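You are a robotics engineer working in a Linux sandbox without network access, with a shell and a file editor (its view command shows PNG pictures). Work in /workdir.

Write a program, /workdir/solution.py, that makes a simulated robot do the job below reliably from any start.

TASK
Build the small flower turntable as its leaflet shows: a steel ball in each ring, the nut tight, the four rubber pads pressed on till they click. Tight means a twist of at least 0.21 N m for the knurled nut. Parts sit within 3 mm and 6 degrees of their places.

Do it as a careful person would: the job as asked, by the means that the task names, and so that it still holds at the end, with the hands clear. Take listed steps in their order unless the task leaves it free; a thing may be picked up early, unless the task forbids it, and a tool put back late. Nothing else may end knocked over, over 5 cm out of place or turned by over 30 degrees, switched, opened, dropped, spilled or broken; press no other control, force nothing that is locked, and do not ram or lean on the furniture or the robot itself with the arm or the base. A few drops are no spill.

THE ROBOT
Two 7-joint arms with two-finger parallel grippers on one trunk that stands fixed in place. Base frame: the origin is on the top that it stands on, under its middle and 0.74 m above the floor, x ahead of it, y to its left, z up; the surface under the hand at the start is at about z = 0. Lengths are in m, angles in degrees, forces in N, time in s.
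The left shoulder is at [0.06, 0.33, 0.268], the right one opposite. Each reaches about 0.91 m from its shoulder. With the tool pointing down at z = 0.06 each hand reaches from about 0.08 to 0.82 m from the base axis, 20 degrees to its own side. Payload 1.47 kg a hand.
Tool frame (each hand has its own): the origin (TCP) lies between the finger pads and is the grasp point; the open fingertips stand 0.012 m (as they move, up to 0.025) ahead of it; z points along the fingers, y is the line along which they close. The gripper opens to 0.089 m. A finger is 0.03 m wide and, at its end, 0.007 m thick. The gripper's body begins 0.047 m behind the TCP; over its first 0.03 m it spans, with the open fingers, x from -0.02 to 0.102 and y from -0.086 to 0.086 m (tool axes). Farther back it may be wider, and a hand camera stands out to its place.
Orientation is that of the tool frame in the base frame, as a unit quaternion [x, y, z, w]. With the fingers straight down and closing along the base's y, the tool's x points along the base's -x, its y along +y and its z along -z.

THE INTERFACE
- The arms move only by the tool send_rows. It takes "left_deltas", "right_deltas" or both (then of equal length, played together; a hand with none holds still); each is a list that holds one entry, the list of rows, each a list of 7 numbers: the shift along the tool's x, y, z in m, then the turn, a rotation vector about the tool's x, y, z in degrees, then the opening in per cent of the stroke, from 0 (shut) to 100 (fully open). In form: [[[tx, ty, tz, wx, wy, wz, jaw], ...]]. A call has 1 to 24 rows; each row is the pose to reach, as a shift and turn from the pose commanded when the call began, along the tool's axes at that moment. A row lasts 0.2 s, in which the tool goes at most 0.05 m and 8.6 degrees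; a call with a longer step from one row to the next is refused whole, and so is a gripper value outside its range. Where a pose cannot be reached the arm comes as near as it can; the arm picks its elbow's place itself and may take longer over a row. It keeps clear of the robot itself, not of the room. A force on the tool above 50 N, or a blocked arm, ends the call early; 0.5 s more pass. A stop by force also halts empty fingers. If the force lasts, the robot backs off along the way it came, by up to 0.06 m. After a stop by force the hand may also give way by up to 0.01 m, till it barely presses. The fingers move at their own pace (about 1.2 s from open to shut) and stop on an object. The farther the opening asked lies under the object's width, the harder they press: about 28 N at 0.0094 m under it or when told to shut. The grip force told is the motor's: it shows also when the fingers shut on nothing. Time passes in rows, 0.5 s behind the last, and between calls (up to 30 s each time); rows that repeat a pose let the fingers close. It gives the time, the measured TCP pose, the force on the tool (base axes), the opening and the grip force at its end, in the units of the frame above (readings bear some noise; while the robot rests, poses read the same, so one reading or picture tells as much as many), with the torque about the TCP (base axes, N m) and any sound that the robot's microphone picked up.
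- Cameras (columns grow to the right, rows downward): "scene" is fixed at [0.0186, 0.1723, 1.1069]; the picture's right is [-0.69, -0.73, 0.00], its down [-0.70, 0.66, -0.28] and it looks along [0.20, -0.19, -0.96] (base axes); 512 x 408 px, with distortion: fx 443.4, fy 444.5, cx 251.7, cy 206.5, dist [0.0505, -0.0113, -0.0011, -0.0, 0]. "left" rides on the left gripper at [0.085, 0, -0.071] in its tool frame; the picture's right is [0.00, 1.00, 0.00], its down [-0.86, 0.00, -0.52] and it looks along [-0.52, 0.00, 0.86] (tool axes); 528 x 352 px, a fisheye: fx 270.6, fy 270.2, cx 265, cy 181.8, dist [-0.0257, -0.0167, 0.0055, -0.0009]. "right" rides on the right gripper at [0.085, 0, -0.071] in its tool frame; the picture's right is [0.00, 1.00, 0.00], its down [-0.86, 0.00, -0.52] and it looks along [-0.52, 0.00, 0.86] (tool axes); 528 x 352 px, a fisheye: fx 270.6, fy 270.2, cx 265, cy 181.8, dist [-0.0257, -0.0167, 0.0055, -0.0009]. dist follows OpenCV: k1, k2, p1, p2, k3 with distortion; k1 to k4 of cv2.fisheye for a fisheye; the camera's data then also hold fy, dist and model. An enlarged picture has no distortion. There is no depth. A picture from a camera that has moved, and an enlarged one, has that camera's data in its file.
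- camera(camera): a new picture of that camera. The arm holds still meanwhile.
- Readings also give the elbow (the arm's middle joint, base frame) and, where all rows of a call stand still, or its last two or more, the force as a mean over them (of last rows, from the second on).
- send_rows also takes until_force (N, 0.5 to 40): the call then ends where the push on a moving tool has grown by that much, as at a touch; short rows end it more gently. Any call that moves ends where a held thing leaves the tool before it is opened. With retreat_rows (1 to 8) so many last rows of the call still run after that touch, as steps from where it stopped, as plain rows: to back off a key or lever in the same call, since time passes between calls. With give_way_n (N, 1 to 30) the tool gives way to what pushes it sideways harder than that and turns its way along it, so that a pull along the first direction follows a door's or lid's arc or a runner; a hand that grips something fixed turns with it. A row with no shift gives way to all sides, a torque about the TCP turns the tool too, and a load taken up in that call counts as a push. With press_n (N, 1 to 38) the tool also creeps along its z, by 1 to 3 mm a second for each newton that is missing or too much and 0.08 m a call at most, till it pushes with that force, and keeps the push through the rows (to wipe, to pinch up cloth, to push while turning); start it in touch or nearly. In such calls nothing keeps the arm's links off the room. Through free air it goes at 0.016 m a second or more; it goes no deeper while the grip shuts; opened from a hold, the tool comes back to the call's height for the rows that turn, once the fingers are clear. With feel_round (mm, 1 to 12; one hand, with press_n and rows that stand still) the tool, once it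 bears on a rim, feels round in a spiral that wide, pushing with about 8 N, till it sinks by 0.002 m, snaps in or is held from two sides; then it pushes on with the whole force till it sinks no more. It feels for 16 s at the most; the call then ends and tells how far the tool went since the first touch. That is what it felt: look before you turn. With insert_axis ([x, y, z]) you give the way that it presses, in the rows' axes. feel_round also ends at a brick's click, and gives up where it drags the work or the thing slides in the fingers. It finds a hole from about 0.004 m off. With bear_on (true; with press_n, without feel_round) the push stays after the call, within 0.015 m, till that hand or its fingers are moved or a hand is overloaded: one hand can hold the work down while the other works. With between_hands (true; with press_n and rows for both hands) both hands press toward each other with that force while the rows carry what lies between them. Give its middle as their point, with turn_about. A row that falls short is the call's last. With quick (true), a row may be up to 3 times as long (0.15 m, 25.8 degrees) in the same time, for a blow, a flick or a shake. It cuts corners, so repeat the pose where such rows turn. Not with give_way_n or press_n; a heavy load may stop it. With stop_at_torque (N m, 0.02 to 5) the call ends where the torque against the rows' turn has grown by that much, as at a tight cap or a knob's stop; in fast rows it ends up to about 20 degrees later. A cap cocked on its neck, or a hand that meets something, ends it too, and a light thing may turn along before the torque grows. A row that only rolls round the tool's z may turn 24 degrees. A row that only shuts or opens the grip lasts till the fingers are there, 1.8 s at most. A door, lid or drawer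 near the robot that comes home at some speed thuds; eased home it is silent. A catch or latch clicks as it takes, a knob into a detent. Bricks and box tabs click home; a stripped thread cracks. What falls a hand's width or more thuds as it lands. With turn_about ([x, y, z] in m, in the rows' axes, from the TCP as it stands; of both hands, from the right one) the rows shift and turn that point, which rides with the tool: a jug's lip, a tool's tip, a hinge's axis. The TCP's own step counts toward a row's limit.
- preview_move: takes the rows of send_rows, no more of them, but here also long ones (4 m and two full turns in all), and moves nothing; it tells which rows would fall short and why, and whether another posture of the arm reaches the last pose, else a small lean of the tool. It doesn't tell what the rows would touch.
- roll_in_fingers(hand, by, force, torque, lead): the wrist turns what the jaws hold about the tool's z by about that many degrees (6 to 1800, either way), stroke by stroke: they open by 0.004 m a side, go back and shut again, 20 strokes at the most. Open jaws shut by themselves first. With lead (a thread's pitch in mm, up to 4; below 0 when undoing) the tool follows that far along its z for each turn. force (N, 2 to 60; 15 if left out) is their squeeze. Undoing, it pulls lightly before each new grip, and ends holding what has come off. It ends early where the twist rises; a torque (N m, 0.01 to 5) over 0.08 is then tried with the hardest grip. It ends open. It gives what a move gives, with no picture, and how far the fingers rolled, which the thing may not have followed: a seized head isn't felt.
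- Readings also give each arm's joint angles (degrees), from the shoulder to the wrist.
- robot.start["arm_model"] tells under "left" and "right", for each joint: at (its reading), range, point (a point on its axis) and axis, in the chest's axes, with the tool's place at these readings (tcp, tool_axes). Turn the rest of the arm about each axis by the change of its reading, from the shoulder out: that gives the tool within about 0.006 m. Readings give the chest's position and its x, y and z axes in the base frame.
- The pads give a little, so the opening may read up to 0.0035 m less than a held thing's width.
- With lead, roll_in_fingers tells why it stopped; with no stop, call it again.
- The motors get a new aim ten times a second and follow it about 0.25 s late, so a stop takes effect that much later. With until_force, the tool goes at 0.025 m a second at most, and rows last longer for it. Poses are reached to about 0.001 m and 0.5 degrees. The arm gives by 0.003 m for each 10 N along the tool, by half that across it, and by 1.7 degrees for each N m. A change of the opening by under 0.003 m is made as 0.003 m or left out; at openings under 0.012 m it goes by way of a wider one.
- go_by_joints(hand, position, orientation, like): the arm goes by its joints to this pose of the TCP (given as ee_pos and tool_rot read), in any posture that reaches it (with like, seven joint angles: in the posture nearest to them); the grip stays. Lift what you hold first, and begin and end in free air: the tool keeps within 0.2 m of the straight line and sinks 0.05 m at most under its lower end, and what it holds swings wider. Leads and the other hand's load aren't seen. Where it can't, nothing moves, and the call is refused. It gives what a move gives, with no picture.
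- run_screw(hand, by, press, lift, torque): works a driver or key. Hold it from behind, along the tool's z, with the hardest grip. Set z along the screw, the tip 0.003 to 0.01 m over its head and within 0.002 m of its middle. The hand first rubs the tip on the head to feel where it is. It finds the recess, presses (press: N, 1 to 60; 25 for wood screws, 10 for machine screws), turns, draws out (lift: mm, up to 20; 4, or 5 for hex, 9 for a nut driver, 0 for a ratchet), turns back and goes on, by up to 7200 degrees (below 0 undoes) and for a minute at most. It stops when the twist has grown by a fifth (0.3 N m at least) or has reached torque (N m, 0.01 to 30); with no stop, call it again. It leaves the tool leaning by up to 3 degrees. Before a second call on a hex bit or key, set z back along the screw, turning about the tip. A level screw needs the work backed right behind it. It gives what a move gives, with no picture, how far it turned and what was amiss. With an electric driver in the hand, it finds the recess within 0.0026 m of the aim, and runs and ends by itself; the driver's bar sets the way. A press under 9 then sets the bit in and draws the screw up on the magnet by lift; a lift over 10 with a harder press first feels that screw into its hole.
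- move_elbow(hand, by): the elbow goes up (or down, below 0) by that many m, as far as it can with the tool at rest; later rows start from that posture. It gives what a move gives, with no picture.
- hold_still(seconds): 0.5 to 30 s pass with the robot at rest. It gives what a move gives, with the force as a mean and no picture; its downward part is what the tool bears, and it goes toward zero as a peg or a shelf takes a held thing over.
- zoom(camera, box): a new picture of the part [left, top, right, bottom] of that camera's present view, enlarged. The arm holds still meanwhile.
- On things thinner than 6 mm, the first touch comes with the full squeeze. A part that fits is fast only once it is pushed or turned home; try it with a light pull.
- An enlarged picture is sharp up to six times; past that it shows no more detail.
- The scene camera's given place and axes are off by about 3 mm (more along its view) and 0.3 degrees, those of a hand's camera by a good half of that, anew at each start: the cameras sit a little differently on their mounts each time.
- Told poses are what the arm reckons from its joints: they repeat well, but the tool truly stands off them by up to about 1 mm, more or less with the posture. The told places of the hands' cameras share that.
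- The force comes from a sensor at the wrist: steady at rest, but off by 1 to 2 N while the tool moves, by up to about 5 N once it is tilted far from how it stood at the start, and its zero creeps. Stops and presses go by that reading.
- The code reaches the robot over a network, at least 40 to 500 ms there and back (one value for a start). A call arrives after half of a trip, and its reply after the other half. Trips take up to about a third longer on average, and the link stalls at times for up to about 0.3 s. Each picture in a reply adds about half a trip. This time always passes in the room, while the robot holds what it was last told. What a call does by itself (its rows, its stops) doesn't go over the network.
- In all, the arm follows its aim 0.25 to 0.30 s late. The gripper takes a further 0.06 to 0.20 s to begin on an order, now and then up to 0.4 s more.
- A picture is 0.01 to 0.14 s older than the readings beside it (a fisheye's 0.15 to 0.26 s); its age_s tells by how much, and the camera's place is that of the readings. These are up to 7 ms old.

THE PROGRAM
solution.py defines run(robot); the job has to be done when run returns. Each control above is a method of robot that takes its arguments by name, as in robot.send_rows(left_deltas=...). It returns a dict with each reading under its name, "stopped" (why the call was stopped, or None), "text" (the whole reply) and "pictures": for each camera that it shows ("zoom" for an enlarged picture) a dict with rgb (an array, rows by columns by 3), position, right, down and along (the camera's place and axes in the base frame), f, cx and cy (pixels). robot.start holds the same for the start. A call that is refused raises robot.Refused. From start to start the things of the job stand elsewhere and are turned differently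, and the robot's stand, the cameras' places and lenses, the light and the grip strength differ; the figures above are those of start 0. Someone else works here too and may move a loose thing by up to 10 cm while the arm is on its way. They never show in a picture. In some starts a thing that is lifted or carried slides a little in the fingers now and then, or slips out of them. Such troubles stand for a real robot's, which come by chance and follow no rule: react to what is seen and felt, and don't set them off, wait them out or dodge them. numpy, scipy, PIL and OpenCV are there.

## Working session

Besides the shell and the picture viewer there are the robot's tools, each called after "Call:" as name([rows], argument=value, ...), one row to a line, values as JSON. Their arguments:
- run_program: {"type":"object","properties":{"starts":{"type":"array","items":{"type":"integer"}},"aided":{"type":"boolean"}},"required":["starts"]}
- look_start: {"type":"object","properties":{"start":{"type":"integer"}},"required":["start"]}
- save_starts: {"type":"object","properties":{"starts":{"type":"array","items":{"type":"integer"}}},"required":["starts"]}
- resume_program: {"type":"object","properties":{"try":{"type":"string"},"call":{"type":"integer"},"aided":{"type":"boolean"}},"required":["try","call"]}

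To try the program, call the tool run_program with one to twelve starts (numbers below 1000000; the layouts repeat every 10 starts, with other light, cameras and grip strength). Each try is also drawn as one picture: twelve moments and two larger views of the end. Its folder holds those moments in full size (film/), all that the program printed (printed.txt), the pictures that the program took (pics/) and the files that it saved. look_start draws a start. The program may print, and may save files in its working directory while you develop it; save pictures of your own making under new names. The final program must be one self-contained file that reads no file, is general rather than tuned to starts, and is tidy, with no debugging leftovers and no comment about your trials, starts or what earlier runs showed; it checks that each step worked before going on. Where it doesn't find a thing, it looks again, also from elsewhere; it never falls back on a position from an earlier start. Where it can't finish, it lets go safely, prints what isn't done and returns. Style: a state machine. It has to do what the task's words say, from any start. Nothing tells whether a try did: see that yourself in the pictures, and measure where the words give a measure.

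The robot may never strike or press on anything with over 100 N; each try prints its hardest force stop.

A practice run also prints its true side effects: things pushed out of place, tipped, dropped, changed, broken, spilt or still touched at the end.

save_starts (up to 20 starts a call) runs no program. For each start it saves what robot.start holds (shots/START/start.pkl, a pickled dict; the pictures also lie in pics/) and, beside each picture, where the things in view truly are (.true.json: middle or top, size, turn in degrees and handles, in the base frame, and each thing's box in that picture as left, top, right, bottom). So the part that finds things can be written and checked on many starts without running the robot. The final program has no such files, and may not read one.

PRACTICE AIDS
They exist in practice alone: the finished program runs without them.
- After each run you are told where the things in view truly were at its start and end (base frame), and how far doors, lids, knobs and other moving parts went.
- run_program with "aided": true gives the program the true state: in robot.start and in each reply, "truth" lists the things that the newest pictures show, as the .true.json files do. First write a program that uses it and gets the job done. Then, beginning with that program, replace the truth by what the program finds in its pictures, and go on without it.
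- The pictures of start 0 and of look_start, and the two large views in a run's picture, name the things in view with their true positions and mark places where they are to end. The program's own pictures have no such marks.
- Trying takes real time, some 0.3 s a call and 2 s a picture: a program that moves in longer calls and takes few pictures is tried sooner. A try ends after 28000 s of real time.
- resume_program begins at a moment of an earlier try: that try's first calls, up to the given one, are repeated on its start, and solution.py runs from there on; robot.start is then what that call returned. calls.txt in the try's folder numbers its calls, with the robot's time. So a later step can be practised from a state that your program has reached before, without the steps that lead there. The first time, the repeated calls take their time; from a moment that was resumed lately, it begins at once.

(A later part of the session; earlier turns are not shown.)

```bash
cd /workdir && wc -l src/*.py && cat src/10_geometry.py src/20_shapes.py
```

```text
  106 src/10_geometry.py
  162 src/20_shapes.py
  210 src/30_vision.py
  128 src/40_terrain.py
  289 src/50_arm.py
  916 src/60_job.py
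 1811 total
"""Builds the small flower turntable as its leaflet shows.

Order of work: bush, cage, eight balls, disc, washer, nut, four pads. Parts are found with the
hand cameras by fitting their outlines to enlarged pictures; heights are felt with the fingertips.
Lengths are in m, angles in degrees, forces in N.
"""
import heapq
import itertools
from contextlib import suppress
from dataclasses import dataclass, field, replace
from enum import Enum, auto
from functools import cached_property, lru_cache

import cv2
import numpy as np
from scipy.ndimage import gaussian_filter1d
from scipy.optimize import least_squares
from scipy.spatial.transform import Rotation

ORIGIN = np.zeros(3)
UP = np.array([0.0, 0.0, 1.0])
FINGERS_DOWN = np.diag([-1.0, 1.0, -1.0])


class Trouble(Exception):
    """One attempt at a step has gone wrong; the step may be tried again."""


# ---------------------------------------------------------------- geometry

def vec(*values):
    return np.array(values, float)


def norm(v):
    return np.linalg.norm(v, axis=-1)


def unit(v):
    return v / np.maximum(norm(v), 1e-12)[..., None]


def turn(x=0.0, y=0.0, z=0.0):
    """The matrix of a rotation vector in degrees."""
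    return cv2.Rodrigues(np.radians(vec(x, y, z)))[0]


def turn_vector(R):
    return Rotation.from_matrix(R).as_rotvec(degrees=True)


def bearing(v):
    return np.degrees(np.arctan2(v[1], v[0]))


def polar(radius, angle, z=0.0):
    return vec(radius * np.cos(np.radians(angle)), radius * np.sin(np.radians(angle)), z)


def wrap(angle, period=360.0):
    return (angle + period / 2) % period - period / 2


def swing(a, b):
    """The shortest rotation that takes the unit vector a to b."""
    axis = np.cross(a, b)
    if norm(axis) < 1e-9:
        return np.eye(3) if a @ b > 0 else turn(x=180)
    return turn(*unit(axis) * np.degrees(np.arctan2(norm(axis), a @ b)))


def tool_axes(yaw, lean=0.0):
    """Fingers down, camera towards the robot at yaw 0; a positive lean lowers the camera."""
    return turn(z=yaw) @ turn(y=-lean) @ FINGERS_DOWN


@dataclass
class Pose:
    p: np.ndarray
    R: np.ndarray = field(default_factory=lambda: np.eye(3))

    def __matmul__(self, other):
        if isinstance(other, Pose):
            return Pose(self @ other.p, self.R @ other.R)
        return np.asarray(other) @ self.R.T + self.p

    def inv(self):
        return Pose(-self.p @ self.R, self.R.T)

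    def shifted(self, shift):
        return Pose(self.p + shift, self.R)

    def at_height(self, z):
        return Pose(vec(*self.p[:2], z), self.R)

    @property
    def yaw(self):
        """The turn about the upright that is left when the tilt is taken out."""
        axis = self.R[:, 2]
        return bearing((swing(axis, UP if axis[2] > 0 else -UP) @ self.R)[:, 1]) - 90

    @property
    def tilt(self):
        return np.degrees(np.arccos(np.clip(self.R[2, 2], -1, 1)))


# ---------------------------------------------------------------- the parts' shapes

def ring_points(radius, z=0.0, count=None):
    count = count or int(np.clip(radius * 5000, 28, 120))
    angles = np.linspace(0, 2 * np.pi, count, endpoint=False)
    return np.c_[radius * np.cos(angles), radius * np.sin(angles), np.full(count, z)]


def circle(radius, z, at=(0, 0, 0), facing=UP):
    """A line on a flat face: its points, its directions there and the way the face looks."""
    points = ring_points(radius, z)
    return points + at, unit(np.cross(UP, points)), facing


def line(a, b, facing=UP):
    a, b = vec(*a), vec(*b)
    count = int(np.clip(norm(b - a) / 0.002, 4, 30))
    points = np.linspace(a, b, 2 * count + 1)[1::2]
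    return points, np.tile(unit(b - a), (count, 1)), facing


def rectangle(x0, x1, y0, y1, z, corner=0.0):
    return ([line((x0 + corner, y, z), (x1 - corner, y, z)) for y in (y0, y1)]
            + [line((x, y0 + corner, z), (x, y1 - corner, z)) for x in (x0, x1)])


def corners(low, high):
    return vec(*itertools.product(*zip(low, high)))


def turned_edges(profile, eye):
    """Outline and creases of a convex turned solid; profile lists (radius, z) from the foot up."""
    closed = vec((0, profile[0][1]), *profile, (0, profile[-1][1]))
    normals = unit(np.diff(closed, axis=0)[:, ::-1] * (1, -1))
    for i, (radius, z) in enumerate(profile):
        points = ring_points(radius, z)
        outwards = unit(points * (1, 1, 0))
        below, above = (((n[0] * outwards + n[1] * UP) * (eye - points)).sum(1) > 0 for n in normals[i:i + 2])
        shown = (below | above) if normals[i] @ normals[i + 1] < 0.8 else (below != above)
        yield points[shown], np.cross(UP, outwards)[shown]
    for (r0, z0), (r1, z1), n in zip(profile, profile[1:], normals[1:]):
        cosine = (n[0] * r0 - n[1] * (eye[2] - z0)) / max(n[0] * norm(eye[:2]), 1e-9)
        if abs(cosine) < 1 and z1 - z0 > 0.003:
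            for side in (-1, 1):
                angle = bearing(eye) + side * np.degrees(np.arccos(cosine))
                yield line(polar(r0, angle, z0), polar(r1, angle, z1))[:2]


def drum(radius, foot, top, chamfer=0.0):
    if not chamfer:
        return [(radius, foot), (radius, top)]
    return [(radius, foot), (radius, top - chamfer), (radius - chamfer, top)]


@dataclass(eq=False)
class Shape:
    """A thing as it stands: the origin is in the middle of its foot and z points up."""
    name: str
    colour: str
    radius: float
    height: float
    solids: list = field(default_factory=list)      # (profile, place of its axis)
    lines: list = field(default_factory=list)
    face: np.ndarray = None                         # points at which the colour shows
    period: float = 0.0                             # the turn after which it looks the same; 0 if round
    slabs: list = field(default_factory=list)       # corner points of further convex pieces

    def edges(self, eye):
        """Points on the edges that show from eye, and the edges' directions there."""
        found = [(points + at, along) for profile, at in self.solids
                 for points, along in turned_edges(profile, eye - at)]
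        found += [(points, along) for points, along, facing in self.lines if (eye - points[0]) @ facing > 0]
        return tuple(np.concatenate(column) for column in zip(*found))

    @property
    def small(self):
        return self.radius < 0.02

    @cached_property
    def pieces(self):
        """The corner points of each convex piece."""
        return self.slabs + [np.concatenate([ring_points(r, z, 32) for r, z in profile]) + at
                             for profile, at in self.solids]

    def points(self, pose):
        return pose @ np.concatenate(self.pieces)

    def middle(self, pose):
        return pose @ (UP * self.height / 2)

    def foot(self, pose):
        return self.points(pose)[:, 2].min()

    def resting(self, place, R):
        """The pose with the axes R in which the middle is over place and the lowest point level with it."""
        turned = Pose(ORIGIN, R)
        return turned.shifted(place - vec(*self.middle(turned)[:2], self.foot(turned)))


class MirrorBall(Shape):
    """Besides its faint outline, a polished ball shows where the mirrored table ends."""

    def edges(self, eye):
        middle = UP * self.radius
        view = unit(eye - middle)
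        outline = ring_points(1.0, count=40) @ swing(UP, view).T
        horizon = unit(view + unit(ring_points(1.0, -0.05, count=40)))
        loops = [middle + self.radius * loop for loop in (outline, horizon)]
        return np.concatenate(loops), unit(np.concatenate([np.roll(p, -1, 0) - np.roll(p, 1, 0) for p in loops]))


def sleeve(name, colour, radius, height, bore, chamfer=0.0):
    profile = drum(radius, chamfer, height, chamfer)
    if chamfer:
        profile.insert(0, (radius - chamfer, 0))
    bores = [circle(r, z, facing=facing) for r in {bore, bore + chamfer} for z, facing in ((height, UP), (0, -UP))]
    return Shape(name, colour, radius, height, [(profile, ORIGIN)], bores, ring_points((radius + bore) / 2, height, 12))


BASE_TOP, DISC_TOP, PEG_TOP, SPINDLE_TOP = 0.020, 0.048, 0.059, 0.069
SPOKE_TOP = 0.006
RINGS = [polar(0.060, 45 * i) for i in range(8)]
PEGS = [polar(0.066, 45 + 90 * i) for i in range(4)]
SLOTS = [vec(0, y, 0.012) for y in (-0.0305, 0.0305)]
POCKETS = [vec(x, y, 0.011) for x in (-0.021, 0.021) for y in (-0.063, -0.021, 0.021, 0.063)]

BASE = Shape("base", "plain", 0.095, BASE_TOP,
             solids=[(drum(0.095, 0, BASE_TOP, 0.001), ORIGIN), (drum(0.004, BASE_TOP, SPINDLE_TOP, 0.001), ORIGIN)],
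             lines=[circle(0.0479, BASE_TOP), circle(0.0721, BASE_TOP)],
             face=ring_points(0.060, BASE_TOP, 16))
CAGE = Shape("cage", "plain", 0.072, 0.009, period=45,
             solids=[(drum(0.017, 0, 0.009), ORIGIN)] + [(drum(0.012, 0, 0.009), at) for at in RINGS],
             slabs=[corners((0, -0.003, 0), (0.05, 0.003, SPOKE_TOP)) @ turn(z=45 * i).T for i in range(8)],
             lines=[circle(0.0095, 0.009)] + [circle(0.00875, 0.009, at) for at in RINGS]
             + [line(*vec((0.018, y, SPOKE_TOP), (0.047, y, SPOKE_TOP)) @ turn(z=45 * i).T)
                for i in range(8) for y in (-0.003, 0.003)],
             face=np.concatenate([ring_points(r, 0.009, 8) for r in (0.013, 0.025, 0.040)]))
DISC_FACE = Shape("disc", "wood", 0.095, 0.012, period=180,
                  solids=[(drum(0.095, 0, 0.012), ORIGIN)],
                  lines=rectangle(-0.018, 0.018, 0.018, 0.043, 0.012, 0.005)
                  + rectangle(-0.018, 0.018, -0.043, -0.018, 0.012, 0.005),
                  face=ring_points(0.086, 0.012, 16))
DISC = replace(DISC_FACE, lines=DISC_FACE.lines + [circle(0.0095, 0.012)],
               solids=DISC_FACE.solids + [(drum(0.004, 0.012, 0.023, 0.0012), at) for at in PEGS])
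TRAY = Shape("ball block", "wood", 0.090, 0.014, period=180,
             slabs=[corners((-0.040, -0.082, 0), (0.040, 0.082, 0.014))],
             lines=rectangle(-0.040, 0.040, -0.082, 0.082, 0.014),
             face=vec(*itertools.product((-0.034, 0, 0.034), (-0.075, -0.042, 0, 0.042, 0.075), (0.014,))))
BALL = MirrorBall("ball", "sparkling", 0.008, 0.016, face=ring_points(0.003, 0.014, 6),
                  solids=[([(0.001, 0), (0.008, 0.005), (0.008, 0.011), (0.001, 0.016)], ORIGIN)])
PAD = Shape("pad", "black", 0.012, 0.025,
            solids=[([(0.012, 0)] + [tuple(vec(0.008, 0.021) + polar(0.004, 22.5 * i)[:2]) for i in range(5)], ORIGIN)],
            lines=[circle(0.004, 0, facing=-UP)],
            face=ring_points(0.006, 0.025, 8))
BUSH = sleeve("bush", "brass", 0.009, 0.029, 0.00435, 0.0005)
WASHER = sleeve("washer", "plain", 0.014, 0.008, 0.0044, 0.0005)
NUT = Shape("nut", "brass", 0.0146, 0.012,
            solids=[([(0.012, 0), (0.0146, 0.002), (0.0146, 0.012)], ORIGIN)],
            lines=[circle(0.0043, 0.012)],
            face=ring_points(0.009, 0.012, 12))
```

```bash
cd /workdir && cat src/30_vision.py
```

```text
# ---------------------------------------------------------------- pictures

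def ramp(value, zero, one):
    return np.clip((value - zero) / (one - zero), 0, 1)


def chroma(rgb):
    return np.log(rgb[..., ::2] + 4) - np.log(rgb[..., 1:2] + 4)


def colour_map(colour, rgb, table):
    """How well each pixel suits a colour, from 0 to 1; table is the table's chroma in that camera."""
    tint = chroma(rgb)
    warmth = tint[..., 0] - tint[..., 1]
    in_shade = np.clip(tint @ table / max(table @ table, 0.04), 1, 2)[..., None] * table
    like_table = ramp(norm(tint - in_shade) / max(norm(table), 0.2), 0.65, 0.35)
    if colour == "table":
        return like_table
    if colour == "brass":
        return ramp(warmth, 0.3, 0.7)
    if colour == "wood":
        return ramp(warmth, 0.0, 0.2)
    if colour == "sparkling":
        light = cv2.GaussianBlur(np.log(rgb.mean(-1) + 8), (0, 0), 1.0)
        (xx, xy), (_, yy) = (np.gradient(slope) for slope in np.gradient(light))
        spots = (-(xx + yy) / 2 - np.hypot((xx - yy) / 2, xy)).clip(0)
        return ramp(np.sqrt(cv2.GaussianBlur(spots ** 2, (0, 0), 4.0)), 0.005, 0.015)
    if colour == "black":
        light = rgb.mean(-1)
        around = cv2.medianBlur(light.astype(np.uint8), min(2 * (min(light.shape) // 3) + 1, 71))
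        return ramp((light + 4) / (around + 4.0), 0.8, 0.55)
    return ramp(warmth, 0.55, 0.35) * (1 - like_table)


class Picture:
    """A hand camera's picture. Boxes (pose, low corner, high corner) in hides block its view."""

    def __init__(self, data, mount=Pose(ORIGIN), hides=(), table=None):
        self.rgb = data["rgb"].astype(np.float32)
        axes = np.array([data["right"], data["down"], data["along"]]).T
        self.camera = Pose(vec(*data["position"]), Rotation.from_matrix(axes).as_matrix()) @ mount
        self.focus = vec(data["f"], data.get("fy", data["f"]))
        self.centre = vec(data["cx"], data["cy"])
        self.fisheye = data["dist"] if data.get("model") == "fisheye" else None
        self.size = vec(*self.rgb.shape[1::-1])
        self.hides = list(hides)
        self.table = table

    def project(self, points, camera=None):
        local = (camera or self.camera).inv() @ points
        flat = local[..., :2] / np.maximum(local[..., 2:], 1e-3)
        if self.fisheye is not None:
            off_axis = np.arctan(norm(flat))
            flat = unit(flat) * (off_axis * np.polyval([*self.fisheye[::-1], 1], off_axis ** 2))[..., None]
        return self.centre + self.focus * flat

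    def pixels_per_metre(self, point):
        return self.focus[0] / norm(point - self.camera.p)

    def sees(self, points):
        pixels = self.project(points)
        seen = ((pixels > 3) & (pixels < self.size - 4)).all(-1)
        for pose, low, high in self.hides:
            eye = pose.inv() @ self.camera.p
            rays = pose.inv() @ points - eye + 1e-12
            a, b = (low - eye) / rays, (high - eye) / rays
            enters, leaves = np.minimum(a, b).max(-1), np.maximum(a, b).min(-1)
            seen &= (enters > leaves) | (enters > 1) | (leaves < 0)
        return seen

    def sample(self, pixels, blur=0.0):
        rgb = cv2.GaussianBlur(self.rgb, (0, 0), blur) if blur > 0.5 else self.rgb
        return cv2.remap(rgb, pixels.astype(np.float32), None, cv2.INTER_LINEAR, borderMode=cv2.BORDER_REPLICATE)

    def top_view(self, xs, ys, z):
        """The level z as seen from above (x down the rows, y along them), and where it is seen."""
        points = np.stack(np.meshgrid(xs, ys, z, indexing="ij"), -1)[:, :, 0]
        shrink = (xs[1] - xs[0]) * self.pixels_per_metre(points.mean((0, 1)))
        return self.sample(self.project(points), 0.35 * shrink), self.sees(points)

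    def find_edges(self, shape, pose, window):
        """Pairs the shape's edges with the picture's, looking up to window metres to each side."""
        points, along = shape.edges(pose.inv() @ self.camera.p)
        seen = self.sees(pose @ points)
        points, along = points[seen], along[seen]
        pixels = self.project(pose @ points)
        along = unit(self.project(pose @ (points + 1e-4 * along)) - pixels)
        across = along[:, ::-1] * (1, -1)
        if not len(points):
            return points, pixels, across, np.zeros(0, bool)
        scale = self.pixels_per_metre(pose.p)
        window = max(1.5, window * scale)
        steps = np.arange(-int(2 * window) - 8, int(2 * window) + 9) / 2
        normal = pixels[:, None] + steps[:, None] * across[:, None]
        strips = [self.sample(normal + k * along[:, None]) for k in np.linspace(-1, 1, 5) * np.clip(0.0006 * scale, 1, 4)]
        slope = 2 * norm(gaussian_filter1d(np.mean(strips, 0), 1.6, axis=1, order=1))
        peak = (slope >= np.roll(slope, 1, 1)) & (slope > np.roll(slope, -1, 1)) & (abs(steps) <= window)
        best = np.argmax(peak * np.sqrt(slope) * np.exp(-(steps / window) ** 2), 1).clip(1, len(steps) - 2)
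        before, top, after = (slope[np.arange(len(best)), best + k] for k in (-1, 0, 1))
        offset = steps[best] + np.clip(0.25 * (before - after) / np.minimum(before - 2 * top + after, -1e-6), -0.5, 0.5)
        return points, pixels + offset[:, None] * across, across, peak.any(1) & (top > self.faintest_edge)

    @cached_property
    def faintest_edge(self):
        smooth = cv2.GaussianBlur(self.rgb, (0, 0), 1.0)
        return 1.0 + 3.0 * np.quantile(norm(np.diff(smooth[::4], axis=1)), 0.4)


@dataclass
class Fit:
    pose: Pose
    score: float                # the share of the shape's edges that the pictures bear out
    mount: Pose = None          # the correction of the camera's place, where that was fitted too


LEVEL = vec(0.01, 0.01, 0.0007, 0, 0, 10)       # how far a fit may shift (m) and turn (degrees) a thing
ANY_WAY = vec(0.01, 0.01, 0.005, 10, 10, 10)


def fit(shape, pose, pictures, freedom=LEVEL, window=0.002, mount_freedom=np.zeros(6)):
    """Moves the shape from pose till its edges lie on those of the pictures."""
    sigma = np.r_[freedom, mount_freedom]
    free = sigma > 0
    middle = shape.middle(pose)

    def unpack(x):
        v = np.zeros(12)
        v[free] = x * sigma[free]
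        R = turn(*v[3:6])
        if not shape.period:
            R = swing(pose.R[:, 2], R @ pose.R[:, 2])
        return Pose(middle + v[:3] + R @ (pose.p - middle), R @ pose.R), Pose(v[6:9], turn(*v[9:]))

    def pair_up(x, window):
        placed, mount = unpack(x)
        return [(picture, *picture.find_edges(shape, picture.camera @ mount.inv() @ picture.camera.inv() @ placed, window))
                for picture in pictures]

    def misses(x, pairs):
        placed, mount = unpack(x)
        return np.concatenate([((picture.project(placed @ points, picture.camera @ mount) - pixels) * across).sum(1)[found]
                               for picture, points, pixels, across, found in pairs])

    def cost(x, pairs, tolerance):
        relative = misses(x, pairs) / tolerance
        weight = np.sqrt(60 * len(pictures) / max(len(relative), 60))
        return np.r_[weight * np.sign(relative) * np.sqrt(np.log1p(relative ** 2)), x]

    x = np.zeros(free.sum())
    scale = pictures[0].pixels_per_metre(middle)
    for width in np.geomspace(max(window, 0.0005), 0.0005, 5):
        x = least_squares(cost, x, args=(pair_up(x, width), max(0.4, width * scale / 4)), max_nfev=12).x
    pairs = pair_up(x, 0.0005)
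    shown = sum(len(pair[1]) for pair in pairs)
    placed, mount = unpack(x)
    return Fit(placed, (abs(misses(x, pairs)) < max(0.9, 0.0004 * scale)).sum() / max(shown, 30), mount)


def edge_maps(rgb):
    """For eight directions across an edge: how clearly such an edge runs at or beside each pixel."""
    smooth = cv2.GaussianBlur(np.log(rgb + 12), (0, 0), 0.7)
    dx, dy = np.gradient(smooth, axis=(0, 1))
    slopes = [norm(dx * np.cos(a) + dy * np.sin(a)) for a in np.arange(8) * np.pi / 8]
    floor = 0.02 + 2 * np.median(slopes[0])
    clear = [(slopes[k] - slopes[k - 4]).clip(0) / (slopes[k] + floor) for k in range(8)]
    return [cv2.GaussianBlur(c.astype(np.float32), (0, 0), 0.6) for c in clear]


def match(shape, poses, pictures, reach, cell, count=1):
    """Slides the shape, in each of the poses, by up to reach (in x, in y) over the pictures' top views.

    Returns the best count places as fits, scored by edges and colour.
    """
    centre = shape.middle(poses[0])
    level = centre[2] + abs(poses[0].R[2, 2]) * shape.height / 2
    slide = np.ceil(np.broadcast_to(reach, 2) / cell).astype(int)
    border = int((shape.radius + 1.3 * shape.height) / cell) + 2
    xs, ys = (centre[k] + cell * np.arange(-slide[k] - border, slide[k] + border + 1) for k in (0, 1))
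    close_up = np.max(reach) < 0.04
    sums = np.zeros((len(poses), 2, 2, *(2 * slide + 1)), np.float32)
    for picture in pictures:
        rgb, seen = picture.top_view(xs, ys, level)
        seen = seen.astype(np.float32)
        maps = [m * seen for m in edge_maps(rgb) + [colour_map(shape.colour, rgb, picture.table).astype(np.float32)]]
        eye = picture.camera.p if close_up else centre + 2 * UP

        def cells(points):
            return (eye + (points - eye) * (level - eye[2]) / (points[:, 2:] - eye[2]) - centre)[:, :2] / cell + border

        for pose, total in zip(poses, sums):
            points, along = shape.edges(pose.inv() @ eye)
            points, along = (column[::len(points) // 130 + 1] for column in (points, along))
            along = cells(pose @ (points + 1e-4 * along)) - cells(pose @ points)
            directions = np.round(bearing(along.T) / 22.5 + 4).astype(int) % 8
            for cue, spots, layers in ((0, points, directions), (1, shape.face, itertools.repeat(8))):
                for (i, j), layer in zip(np.round(cells(pose @ spots)).astype(int).clip(0, 2 * border), layers):
                    window = np.s_[i:i + 2 * slide[0] + 1, j:j + 2 * slide[1] + 1]
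                    total[cue, 0] += maps[layer][window] / len(spots)
                    total[cue, 1] += seen[window] / len(spots)
    edge, colour = np.moveaxis(sums[:, :, 0] / np.maximum(sums[:, :, 1], 0.6), 1, 0)
    scores = edge * (1 - (0.3 if close_up else 0.75) * (1 - colour))
    which, score = scores.argmax(0), scores.max(0)
    fits = []
    for _ in range(count):
        i, j = np.unravel_index(score.argmax(), score.shape)
        fits.append(Fit(poses[which[i, j]].shifted(vec(i - slide[0], j - slide[1], 0) * cell), float(score[i, j])))
        cv2.circle(score, (int(j), int(i)), 4 if close_up else int(1.5 * shape.radius / cell), 0, -1)
    return fits
```

```bash
cd /workdir && cat src/40_terrain.py src/50_arm.py
```

```text
# ---------------------------------------------------------------- the hand's bulk and what is in its way

CAMERA = Pose(vec(0.085, 0, -0.071), turn(y=-31.2) @ turn(z=90))
STROKE = 0.089
POSTS = [(0.0, 0.0, 0.065), (0.06, 0.33, 0.077), (0.06, -0.33, 0.077)]      # the robot's own: x, y, radius
SILL = 0.05         # how far something may stand out from a wall


def fingertip(gap):
    """How far the fingertips stand ahead of the TCP at this opening."""
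    return np.sqrt(0.055 ** 2 - (0.0355 - (STROKE - gap) / 2) ** 2) - 0.0305


def finger_boxes(gap):
    """Boxes (low corner, high corner) round the fingers in the tool frame, the two ends first."""
    tip = fingertip(gap)
    steps = [(0.0075, tip - 0.012, tip), (0.014, tip - 0.03, tip - 0.012), (0.042, -0.047, tip - 0.03)]
    boxes = []
    for thickness, back, front in steps:
        boxes.append((vec(-0.015, gap / 2, back), vec(0.015, gap / 2 + thickness, front)))
        boxes.append((vec(-0.015, -gap / 2 - thickness, back), vec(0.015, -gap / 2, front)))
    return boxes


def box_surface(low, high, pitch):
    grid = np.stack(np.meshgrid(*(np.linspace(a, b, int((b - a) / pitch) + 2) for a, b in zip(low, high))), -1)
    return grid[(np.isclose(grid, low) | np.isclose(grid, high)).any(-1)]


@lru_cache(maxsize=None)
def hand_points(gap):
    """Points on the fingers and points on the rest of the hand and wrist, in the tool frame."""
    body = [((-0.02, -0.07, -0.077), (0.02, 0.07, -0.047), 0.008),
            ((0.02, -0.03, -0.1), (0.102, 0.03, -0.047), 0.008),
            ((-0.04, -0.06, -0.16), (0.04, 0.06, -0.077), 0.02),
            ((-0.05, -0.05, -0.33), (0.05, 0.05, -0.16), 0.03)]
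    return (np.concatenate([box_surface(*box, 0.006) for box in finger_boxes(gap)]),
            np.concatenate([box_surface(*box) for box in body]))


def finger_ends(gap):
    return np.concatenate([box_surface(*box, 0.004) for box in finger_boxes(gap)[:2]])


def lowest_finger(pose, gap):
    return (pose @ np.concatenate([corners(*box) for box in finger_boxes(gap)[:2]]))[:, 2].min()


@dataclass
class Room:
    heights: np.ndarray = 0.0
    walls: tuple = (-0.8, 0.8)      # the y of the right and of the left one

    def leeway(self, points, *shoulders):
        """How far the points keep from the robot's posts, from these shoulders on them and from the side walls."""
        gaps = [norm(points[:, :2] - (x, y)) - radius for x, y, radius in POSTS]
        gaps += [norm((points - shoulder)[:, :2]) - 0.12 * ramp(points[:, 2], -0.1, 0.22) for shoulder in shoulders]
        return np.concatenate(gaps + [points[:, 1] - self.walls[0] - SILL, self.walls[1] - SILL - points[:, 1]]).min()


class Terrain:
    """The heights of whatever stands on the table, on a grid."""
    CELL = 0.002
    XS, YS = np.arange(-0.2, 0.9, CELL), np.arange(-0.8, 0.8, CELL)

    def __init__(self, things, room=Room()):
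        self.room = room
        heights = np.zeros((len(self.XS), len(self.YS)), np.float32)
        pieces = [thing.pose @ piece for thing in things for piece in thing.shape.pieces]
        pieces += [ring_points(0.065, 0.02, 32) + (x, y, 0) for x, y, _ in POSTS]
        for piece in sorted(pieces, key=lambda points: points[:, 2].max()):
            hull = cv2.convexHull(np.stack(self.cells(piece)[::-1], -1).astype(np.int32))
            cv2.fillConvexPoly(heights, hull, float(piece[:, 2].max()))
        self.widened = {0: np.maximum(heights, np.float32(room.heights))}

    def cells(self, points):
        return tuple(np.round((points[..., k] - axis[0]) / self.CELL).astype(int).clip(0, len(axis) - 1)
                     for k, axis in enumerate((self.XS, self.YS)))

    def heights(self, margin=0):
        """The grid with everything widened by margin."""
        if margin not in self.widened:
            size = 2 * round(margin / self.CELL) + 1
            self.widened[margin] = cv2.dilate(self.widened[0], cv2.getStructuringElement(cv2.MORPH_ELLIPSE, (size, size)))
        return self.widened[margin]

    def under(self, points, margin=0):
        return self.heights(margin)[self.cells(points)]

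    def clearance(self, points, margin=0):
        return (points[:, 2] - self.under(points, margin)).min()

    def hidden(self, points, eye):
        """The share of the points that can't be seen from eye."""
        sights = np.linspace(points, eye, 60)[1:30]
        return (self.under(sights) > sights[..., 2] + 0.002).any(0).mean()

    def crowding(self, pose, gap, shoulder, give=0.0):
        """A price for the lack of room round the hand; the fingertips may reach give into what is under them."""
        fingers, body = (pose @ points for points in hand_points(round(gap, 3)))
        leeway = self.room.leeway(np.r_[fingers, body] + UP * 0.05, shoulder)
        for margin, price in ((0, np.inf), (0.002, 40), (0.004, 12), (0.008, 4), (0.014, 2), (0.024, 1)):
            if leeway < max(2 * margin, 0.004) or self.clearance(fingers, margin) < -give or self.clearance(body, margin) < margin / 2:
                return price
        return 0


def table_chroma(pictures):
    views = [picture.top_view(np.arange(0.12, 0.5, 0.005), np.arange(-0.42, 0.42, 0.005), 0.0) for picture in pictures]
    return np.median(np.concatenate([chroma(rgb[seen]) for rgb, seen in views]), 0)


def map_room(pictures, things):
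    """Where the table ends, a wall is taken to stand; ahead it leans back as steeply as the leaflet does."""
    table = Terrain(things).heights(0.02) > 0
    for picture in pictures:
        rgb, seen = picture.top_view(Terrain.XS, Terrain.YS, 0.0)
        table |= seen & (colour_map("table", cv2.blur(rgb, (3, 3)), picture.table) > 0.5)
    table = cv2.morphologyEx(table.astype(np.uint8), cv2.MORPH_OPEN, np.ones((5, 5), np.uint8))
    table = cv2.morphologyEx(table, cv2.MORPH_CLOSE, np.ones((25, 25), np.uint8))
    beyond = np.logical_or.accumulate((table == 0) & (Terrain.XS[:, None] > 0.2))
    heights = (1.6 * Terrain.CELL * np.cumsum(beyond, 0)).clip(0, 0.3)
    beside = beyond[np.searchsorted(Terrain.XS, 0.3)] & (abs(Terrain.YS) > 0.42)
    heights[:, beside] = 0.04
    edges = Terrain.YS[beside]
    return Room(heights, (edges[edges < 0].max(initial=-0.8), edges[edges > 0].min(initial=0.8)))


# ---------------------------------------------------------------- one arm

SQUEEZE = 0.0105        # how far under a part's width the fingers are told to go


class Joints:
    """The arm's own model, to keep clear of joint limits and to keep the elbow off a wall at its side."""
    SWIVEL = -25.0      # the first joint's angle less the third's: with this the elbow leans inwards

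    def __init__(self, start, side):
        model = start["arm_model"][side]
        self.rest, self.axes = vec(*model["at"]), unit(vec(*model["axis"]))
        self.points = vec(*model["point"]) + start["chest position"]
        self.tool = Pose(vec(*model["tcp"]) + start["chest position"],
                         Rotation.from_matrix(vec(*model["tool_axes"]).T).as_matrix())
        self.limits = vec(*model["range"]) + np.outer((8, 8, 8, 0, 8, 8, 6), (1, -1))
        self.sense = 1 if side == "right" else -1
        self.elbow_room = 0.45

    def azimuth(self, point):
        return bearing(point - self.points[0])

    def spin(self, pose):
        """The wrist's roll at this pose, from -180 to 180."""
        return wrap(self.azimuth(pose.p) - pose.yaw - 180)

    def chain(self, angles):
        """The tool's pose, a point on each joint's axis, and those axes."""
        moved, points, axes = Pose(ORIGIN), [], []
        for point, axis, angle in zip(self.points, self.axes, angles - self.rest):
            points.append(moved @ point)
            axes.append(moved.R @ axis)
            R = turn(*axis * angle)
            moved = moved @ Pose(point - R @ point, R)
        return moved @ self.tool, vec(*points), vec(*axes)

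    def outreach(self, angles):
        """How far from the robot's middle the elbow's housing stands out to the arm's own side."""
        _, points, axes = self.chain(angles)
        upper_arm, elbow = -self.sense * points[2:4, 1]
        return max(upper_arm + 0.05, elbow + 0.095 * abs(axes[3, 1]) + 0.045 * norm(axes[3, ::2]))

    def solve(self, pose, seed=None, swivel=SWIVEL):
        """The joint angles next to seed, or else with that swivel; None if out of reach."""
        half = self.sense * self.azimuth(pose.p) / 2
        q = vec(half + swivel / 2, 0, half - swivel / 2, 125, 0, 55, self.sense * self.spin(pose)) if seed is None else seed
        for _ in range(40):
            tool, points, axes = self.chain(q)
            error = np.r_[pose.p - tool.p, 0.3 * cv2.Rodrigues(pose.R @ tool.R.T)[0].ravel()]
            if norm(error) < 3e-4:
                within = (q > self.limits[:, 0]).all() and (q < self.limits[:, 1]).all()
                return q if within and abs(q[5]) > 8 and q[3] > 25 else None
            jacobian = np.c_[np.cross(axes, tool.p - points), 0.3 * axes].T
            if seed is None:
                jacobian[:, [0, 2]] = jacobian[:, [0, 2]].mean(1, keepdims=True)
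            step = jacobian.T @ np.linalg.solve(jacobian @ jacobian.T + 1e-4 * np.eye(6), error)
            q = q + np.degrees(step * min(1, 0.3 / abs(step).max()))
        return None

    def allows(self, angles, slack=0.0):
        return angles is not None and self.outreach(angles) < self.elbow_room + slack

    def reaches(self, pose):
        """Whether the arm can work at the pose, with the elbow in and not folded to its limit."""
        angles = self.solve(pose)
        return self.allows(angles) and angles[3] < self.limits[3, 1] - 3.5

    def stray(self, start, end):
        """How far the hand strays from where it is on the straight way between two postures."""
        marks = [self.chain(angles)[0] @ vec(ORIGIN, CAMERA.p) for angles in np.linspace(start, end, 9)]
        return norm(marks - marks[0]).max()


def blend(a, b, share):
    return Pose(a.p + (b.p - a.p) * share, turn(*turn_vector(b.R @ a.R.T) * share) @ a.R)


def between(a, b, stride, degrees=7.5):
    """Poses in even steps from a (left out) to b."""
    count = int(max(norm(b.p - a.p) / stride, norm(turn_vector(b.R @ a.R.T)) / degrees)) + 1
    return [blend(a, b, (i + 1) / count) for i in range(count)]


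class Arm:
    def __init__(self, robot, side):
        self.robot, self.side = robot, side
        self.joints = Joints(robot.start, side)
        self.other_shoulder = self.joints.points[0] * (1, -1, 1)
        self.lens = Picture(robot.start["pictures"][side])
        self.mount = Pose(ORIGIN)       # how the camera truly sits, relative to its told place
        self.table = None               # the table's chroma as this camera shows it
        self.opening = STROKE
        self.load = None                # the held part: a Thing, its pose in the tool frame
        self.load_width = 0.0
        self.heard = ""
        self.read(robot.start)

    def read(self, reply, meant=None):
        """Takes in a reply. As the joints stick and slip, the aim is kept as a mean over several moves."""
        self.pose = Pose(vec(*reply[f"{self.side}_ee_pos"]), Rotation.from_quat(reply[f"{self.side}_tool_rot"]).as_matrix())
        self.gap = reply[f"{self.side}_finger_gap"]
        self.angles = vec(*reply[f"{self.side}_joint angles"])
        self.stopped = reply["stopped"] or ""
        self.heard += str(reply.get("heard") or "")
        if meant is None or self.stopped or norm(meant.p - self.pose.p) > 0.002:
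            self.aim, self.doubt = self.pose, 1.0
        else:
            self.doubt += 0.05 + (norm(meant.p - self.aim.p) / 0.1) ** 2
            self.doubt /= self.doubt + 1
            self.aim = blend(meant, self.pose, self.doubt)
        if self.load and ("left the tool" in self.stopped or self.gap < self.load_width - 0.006):
            name, self.load = self.load.shape.name, None
            raise Trouble(f"the {name} slipped out of the fingers")

    def call(self, control, **arguments):
        try:
            return getattr(self.robot, control)(**arguments)
        except self.robot.Refused as refusal:
            raise Trouble(f"{control} was refused: {refusal}") from refusal

    def send(self, poses, **options):
        jaw = float(np.clip(100 * self.opening / STROKE, 0, 100))
        steps = [self.aim.inv() @ pose for pose in poses]
        rows = [[*step.p.tolist(), *turn_vector(step.R).tolist(), jaw] for step in steps]
        self.read(self.call("send_rows", **{f"{self.side}_deltas": [rows]}, **options), poses[-1])

    def follow(self, path):
        for first in range(0, len(path), 24):
            rows = path[first:first + 24]
            self.send(rows)
            if self.stopped or norm(self.pose.p - rows[-1].p) > 0.008:
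                raise Trouble(f"the {self.side} arm didn't get through: {self.stopped or 'out of reach'}")

    def move(self, pose, stride=0.02):
        self.follow(between(self.aim, pose, stride))

    def settle(self, pose):
        """Goes to a pose near by and takes out what is left of the error."""
        for _ in range(3):
            if norm(self.aim.p - pose.p) < 0.00025 and norm(turn_vector(pose.R @ self.aim.R.T)) < 0.3:
                return
            self.move(pose, 0.015)

    def advance(self, shift, force=3.0):
        """Moves gently by the shift; tells whether the hand met something."""
        self.send(between(self.aim, self.aim.shifted(shift), max(0.002, norm(shift) / 20)), until_force=force)
        return bool(self.stopped)

    def lower(self, z, force=3.0):
        return self.advance(UP * (z - self.aim.p[2]), force)

    def rise(self, by):
        self.send(between(self.aim, self.aim.shifted(UP * by), 0.012))

    def set_fingers(self, opening):
        self.opening = opening
        self.send([self.aim])

    def close_on(self, shape, width):
        self.set_fingers(width - SQUEEZE)
        if not -0.004 < self.gap - width < 0.0015:
            raise Trouble(f"the fingers didn't close on the {shape.name}")

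    def jump(self, pose, swivel=Joints.SWIVEL):
        """Goes by joints; for free air only."""
        angles = self.joints.solve(pose, swivel=swivel)
        if angles is None:
            raise Trouble(f"the {self.side} arm has no posture for a pose")
        self.read(self.call("go_by_joints", hand=self.side, position=pose.p.tolist(),
                            orientation=Rotation.from_matrix(pose.R).as_quat().tolist(), like=angles.tolist()))
        if self.stopped:
            raise Trouble(f"the {self.side} arm didn't get through: {self.stopped}")

    @property
    def swivel(self):
        return self.angles[0] - self.angles[2]

    def tuck(self, z):
        """Draws the hand in from the side without turning it, rises to z and swings the elbow in."""
        def outreach(pose):
            ends = self.joints.solve(pose, swivel=self.swivel), self.joints.solve(pose)
            if any(end is None for end in ends):
                return np.inf
            return max(self.joints.elbow_room, *map(self.joints.outreach, np.linspace(*ends, 8)))

        x, y, height = self.pose.p
        if abs(y) > 0.55:       # that far out it is over the window sill, and may be behind what stands there
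            height = max(height, z)
            self.move(Pose(vec(x - 0.03, y, height), self.pose.R))
        if abs(y) > 0.45:
            for ahead, aside in ((x, min(abs(y), 0.5)), (max(x, 0.28), 0.4)):
                self.move(Pose(vec(ahead, aside * np.sign(y), max(height, 0.3)), self.pose.R), 0.03)
        raised = self.pose.at_height(max(z, self.pose.p[2]))
        pose = min((raised.shifted(vec(0, self.joints.sense * y, 0)) for y in np.arange(0, 0.2, 0.02)), key=outreach)
        if self.joints.allows(self.angles, -0.02) or outreach(pose) == np.inf:
            return self.move(raised, 0.04)
        self.jump(pose, self.swivel)
        self.jump(pose)

    def swing_elbow_in(self):
        """Takes the usual posture again; where the hand would stray in that, it is first lifted clear."""
        angles = self.joints.solve(self.pose)
        stray = 0.0 if angles is None else self.joints.stray(self.angles, angles)
        if stray > 0.01:
            self.move(self.aim.at_height(max(self.aim.p[2], 0.16 + min(stray, 0.08))), 0.03)
        self.jump(self.pose)

    def travel(self, goal, terrain):
        """Goes to a pose in free air, over whatever lies between; what is held takes the lowest way."""
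        if not self.load and abs(self.swivel - Joints.SWIVEL) > 20:
            with suppress(Trouble):
                self.swing_elbow_in()
        bulk = np.concatenate(hand_points(round(max(self.gap, self.opening), 3)))
        if self.load:
            rim = np.concatenate(self.load.shape.pieces)
            bulk = np.concatenate([bulk] + [self.load.pose @ (rim * (share, share, 1)) for share in (1, 0.75, 0.5, 0.25)])
        slack = max(0.012, self.joints.outreach(self.angles) + 0.002 - self.joints.elbow_room)
        leeway = min(0.003, *(terrain.room.leeway(end @ bulk, self.other_shoulder) - 0.004 for end in (self.pose, goal)))
        ways = []
        for bow, lean_pace in itertools.product((0, 0.04, -0.04, 0.08, -0.08), (1, 4, 0.25)):
            track = self.ground_track(goal, bow, lean_pace)
            peak = max(pose.p[2] for pose in self.lifted(track, bulk, terrain, 0)) if self.load else 0
            ways.append((peak + 0.1 * abs(bow) + 0.002 * (lean_pace != 1), track))
        for extra, (_, track) in itertools.product((0, 0.06, 0.14), sorted(ways, key=lambda way: way[0])):
            path = self.lifted(track, bulk, terrain, extra)
            angles = self.angles
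            if all(self.joints.allows(angles := self.joints.solve(pose, angles), slack)
                   and terrain.room.leeway(pose @ bulk, self.other_shoulder) > leeway for pose in path[1::2] + path[-1:]):
                return self.follow(self.paced(path))
        raise Trouble(f"the {self.side} arm finds no way")

    def ground_track(self, goal, bow, lean_pace):
        """Poses up to the goal, on a line that bows out to one side, the wrist rolling within its range."""
        ends = (self.pose, goal)
        aside = bow * unit(np.cross(UP, goal.p - self.pose.p))
        spins = [self.joints.spin(end) for end in ends]
        if abs(self.angles[6]) > 120 and spins[0] * self.joints.sense * self.angles[6] < 0:
            spins[0] -= 360 * np.sign(spins[0])
        leans = [turn_vector(turn(z=-end.yaw) @ end.R @ FINGERS_DOWN) for end in ends]
        count = int(max((norm(goal.p - self.pose.p) + 2 * abs(bow)) / 0.01, abs(spins[1] - spins[0]) / 4, norm(leans[1] - leans[0]) / 2)) + 2
        track = []
        for s in np.linspace(0, 1, count):
            def mix(a, b, share=s):
                return a + (b - a) * share
            p = mix(self.pose.p, goal.p) + aside * np.sin(np.pi * s ** 1.5)
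            share = s ** lean_pace if lean_pace >= 1 else 1 - (1 - s) ** (1 / lean_pace)
            yaw = self.joints.azimuth(p) - 180 - mix(*spins)
            track.append(Pose(p, turn(z=yaw) @ turn(*mix(*leans, share)) @ FINGERS_DOWN))
        return track

    def lifted(self, track, bulk, terrain, extra):
        """The track raised over the terrain, with an upright stretch at each end."""
        headroom, least = (0.012, 0.03) if self.load else (0.025, 0.085)
        needed = vec(*[pose.p[2] - min(terrain.clearance(pose @ bulk, 0.01) - headroom, (pose @ bulk)[:, 2].min() - least)
                       for pose in track]) + extra
        along = np.cumsum([0] + [norm((b.p - a.p)[:2]) + 0.002 for a, b in zip(track, track[1:])])
        needed[[0, -1]] = np.maximum(needed[[0, -1]], (track[0].p[2], track[-1].p[2]))
        heights = (needed - 0.8 * (abs(along[:, None] - along) - 0.015).clip(0)).max(1)
        heights = np.minimum(np.maximum.accumulate(heights), np.maximum.accumulate(heights[::-1])[::-1])
        raised = [pose.at_height(z) for pose, z in zip(track, heights)]
        return [track[0]] + between(track[0], raised[0], 0.01) + raised + between(raised[-1], track[-1], 0.01)

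    def paced(self, path):
        """Thins a dense path out to rows that are short near its ends and longer between them."""
        stride = 0.028 if self.load else 0.045
        rows = [path[0]]
        for pose, following in zip(path[1:], path[2:]):
            limit = min(stride, 0.012 + 0.4 * min(norm(pose.p - path[0].p), norm(pose.p - path[-1].p)))
            if norm(following.p - rows[-1].p) > limit or norm(turn_vector(following.R @ rows[-1].R.T)) > 7.4:
                rows += between(rows[-1], pose, stride)
        return rows[1:] + between(rows[-1], path[-1], stride)

    def picture(self, data):
        hides = [(self.pose, low - 0.001, high + 0.001) for low, high in finger_boxes(self.gap)]
        hides.append((self.pose, vec(-0.04, -0.08, -0.16), vec(0.022, 0.08, -0.047)))
        return Picture(data, self.mount, hides, self.table)

    def overview(self):
        return self.picture(self.call("camera", camera=self.side)["pictures"][self.side])

    def look(self, point, radius):
        """An enlarged picture of what lies within radius of the point."""
        pixels = self.lens.project(point + ring_points(radius, count=16), self.pose @ CAMERA)
        low, high = pixels.min(0).clip(0, self.lens.size), pixels.max(0).clip(0, self.lens.size)
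        half = int(np.clip((high - low).max() / 2, 44, 150))
        u, v = ((low + high) / 2).clip(half, self.lens.size - half).astype(int).tolist()
        return self.picture(self.call("zoom", camera=self.side, box=[u - half, v - half, u + half, v + half])["pictures"]["zoom"])
```

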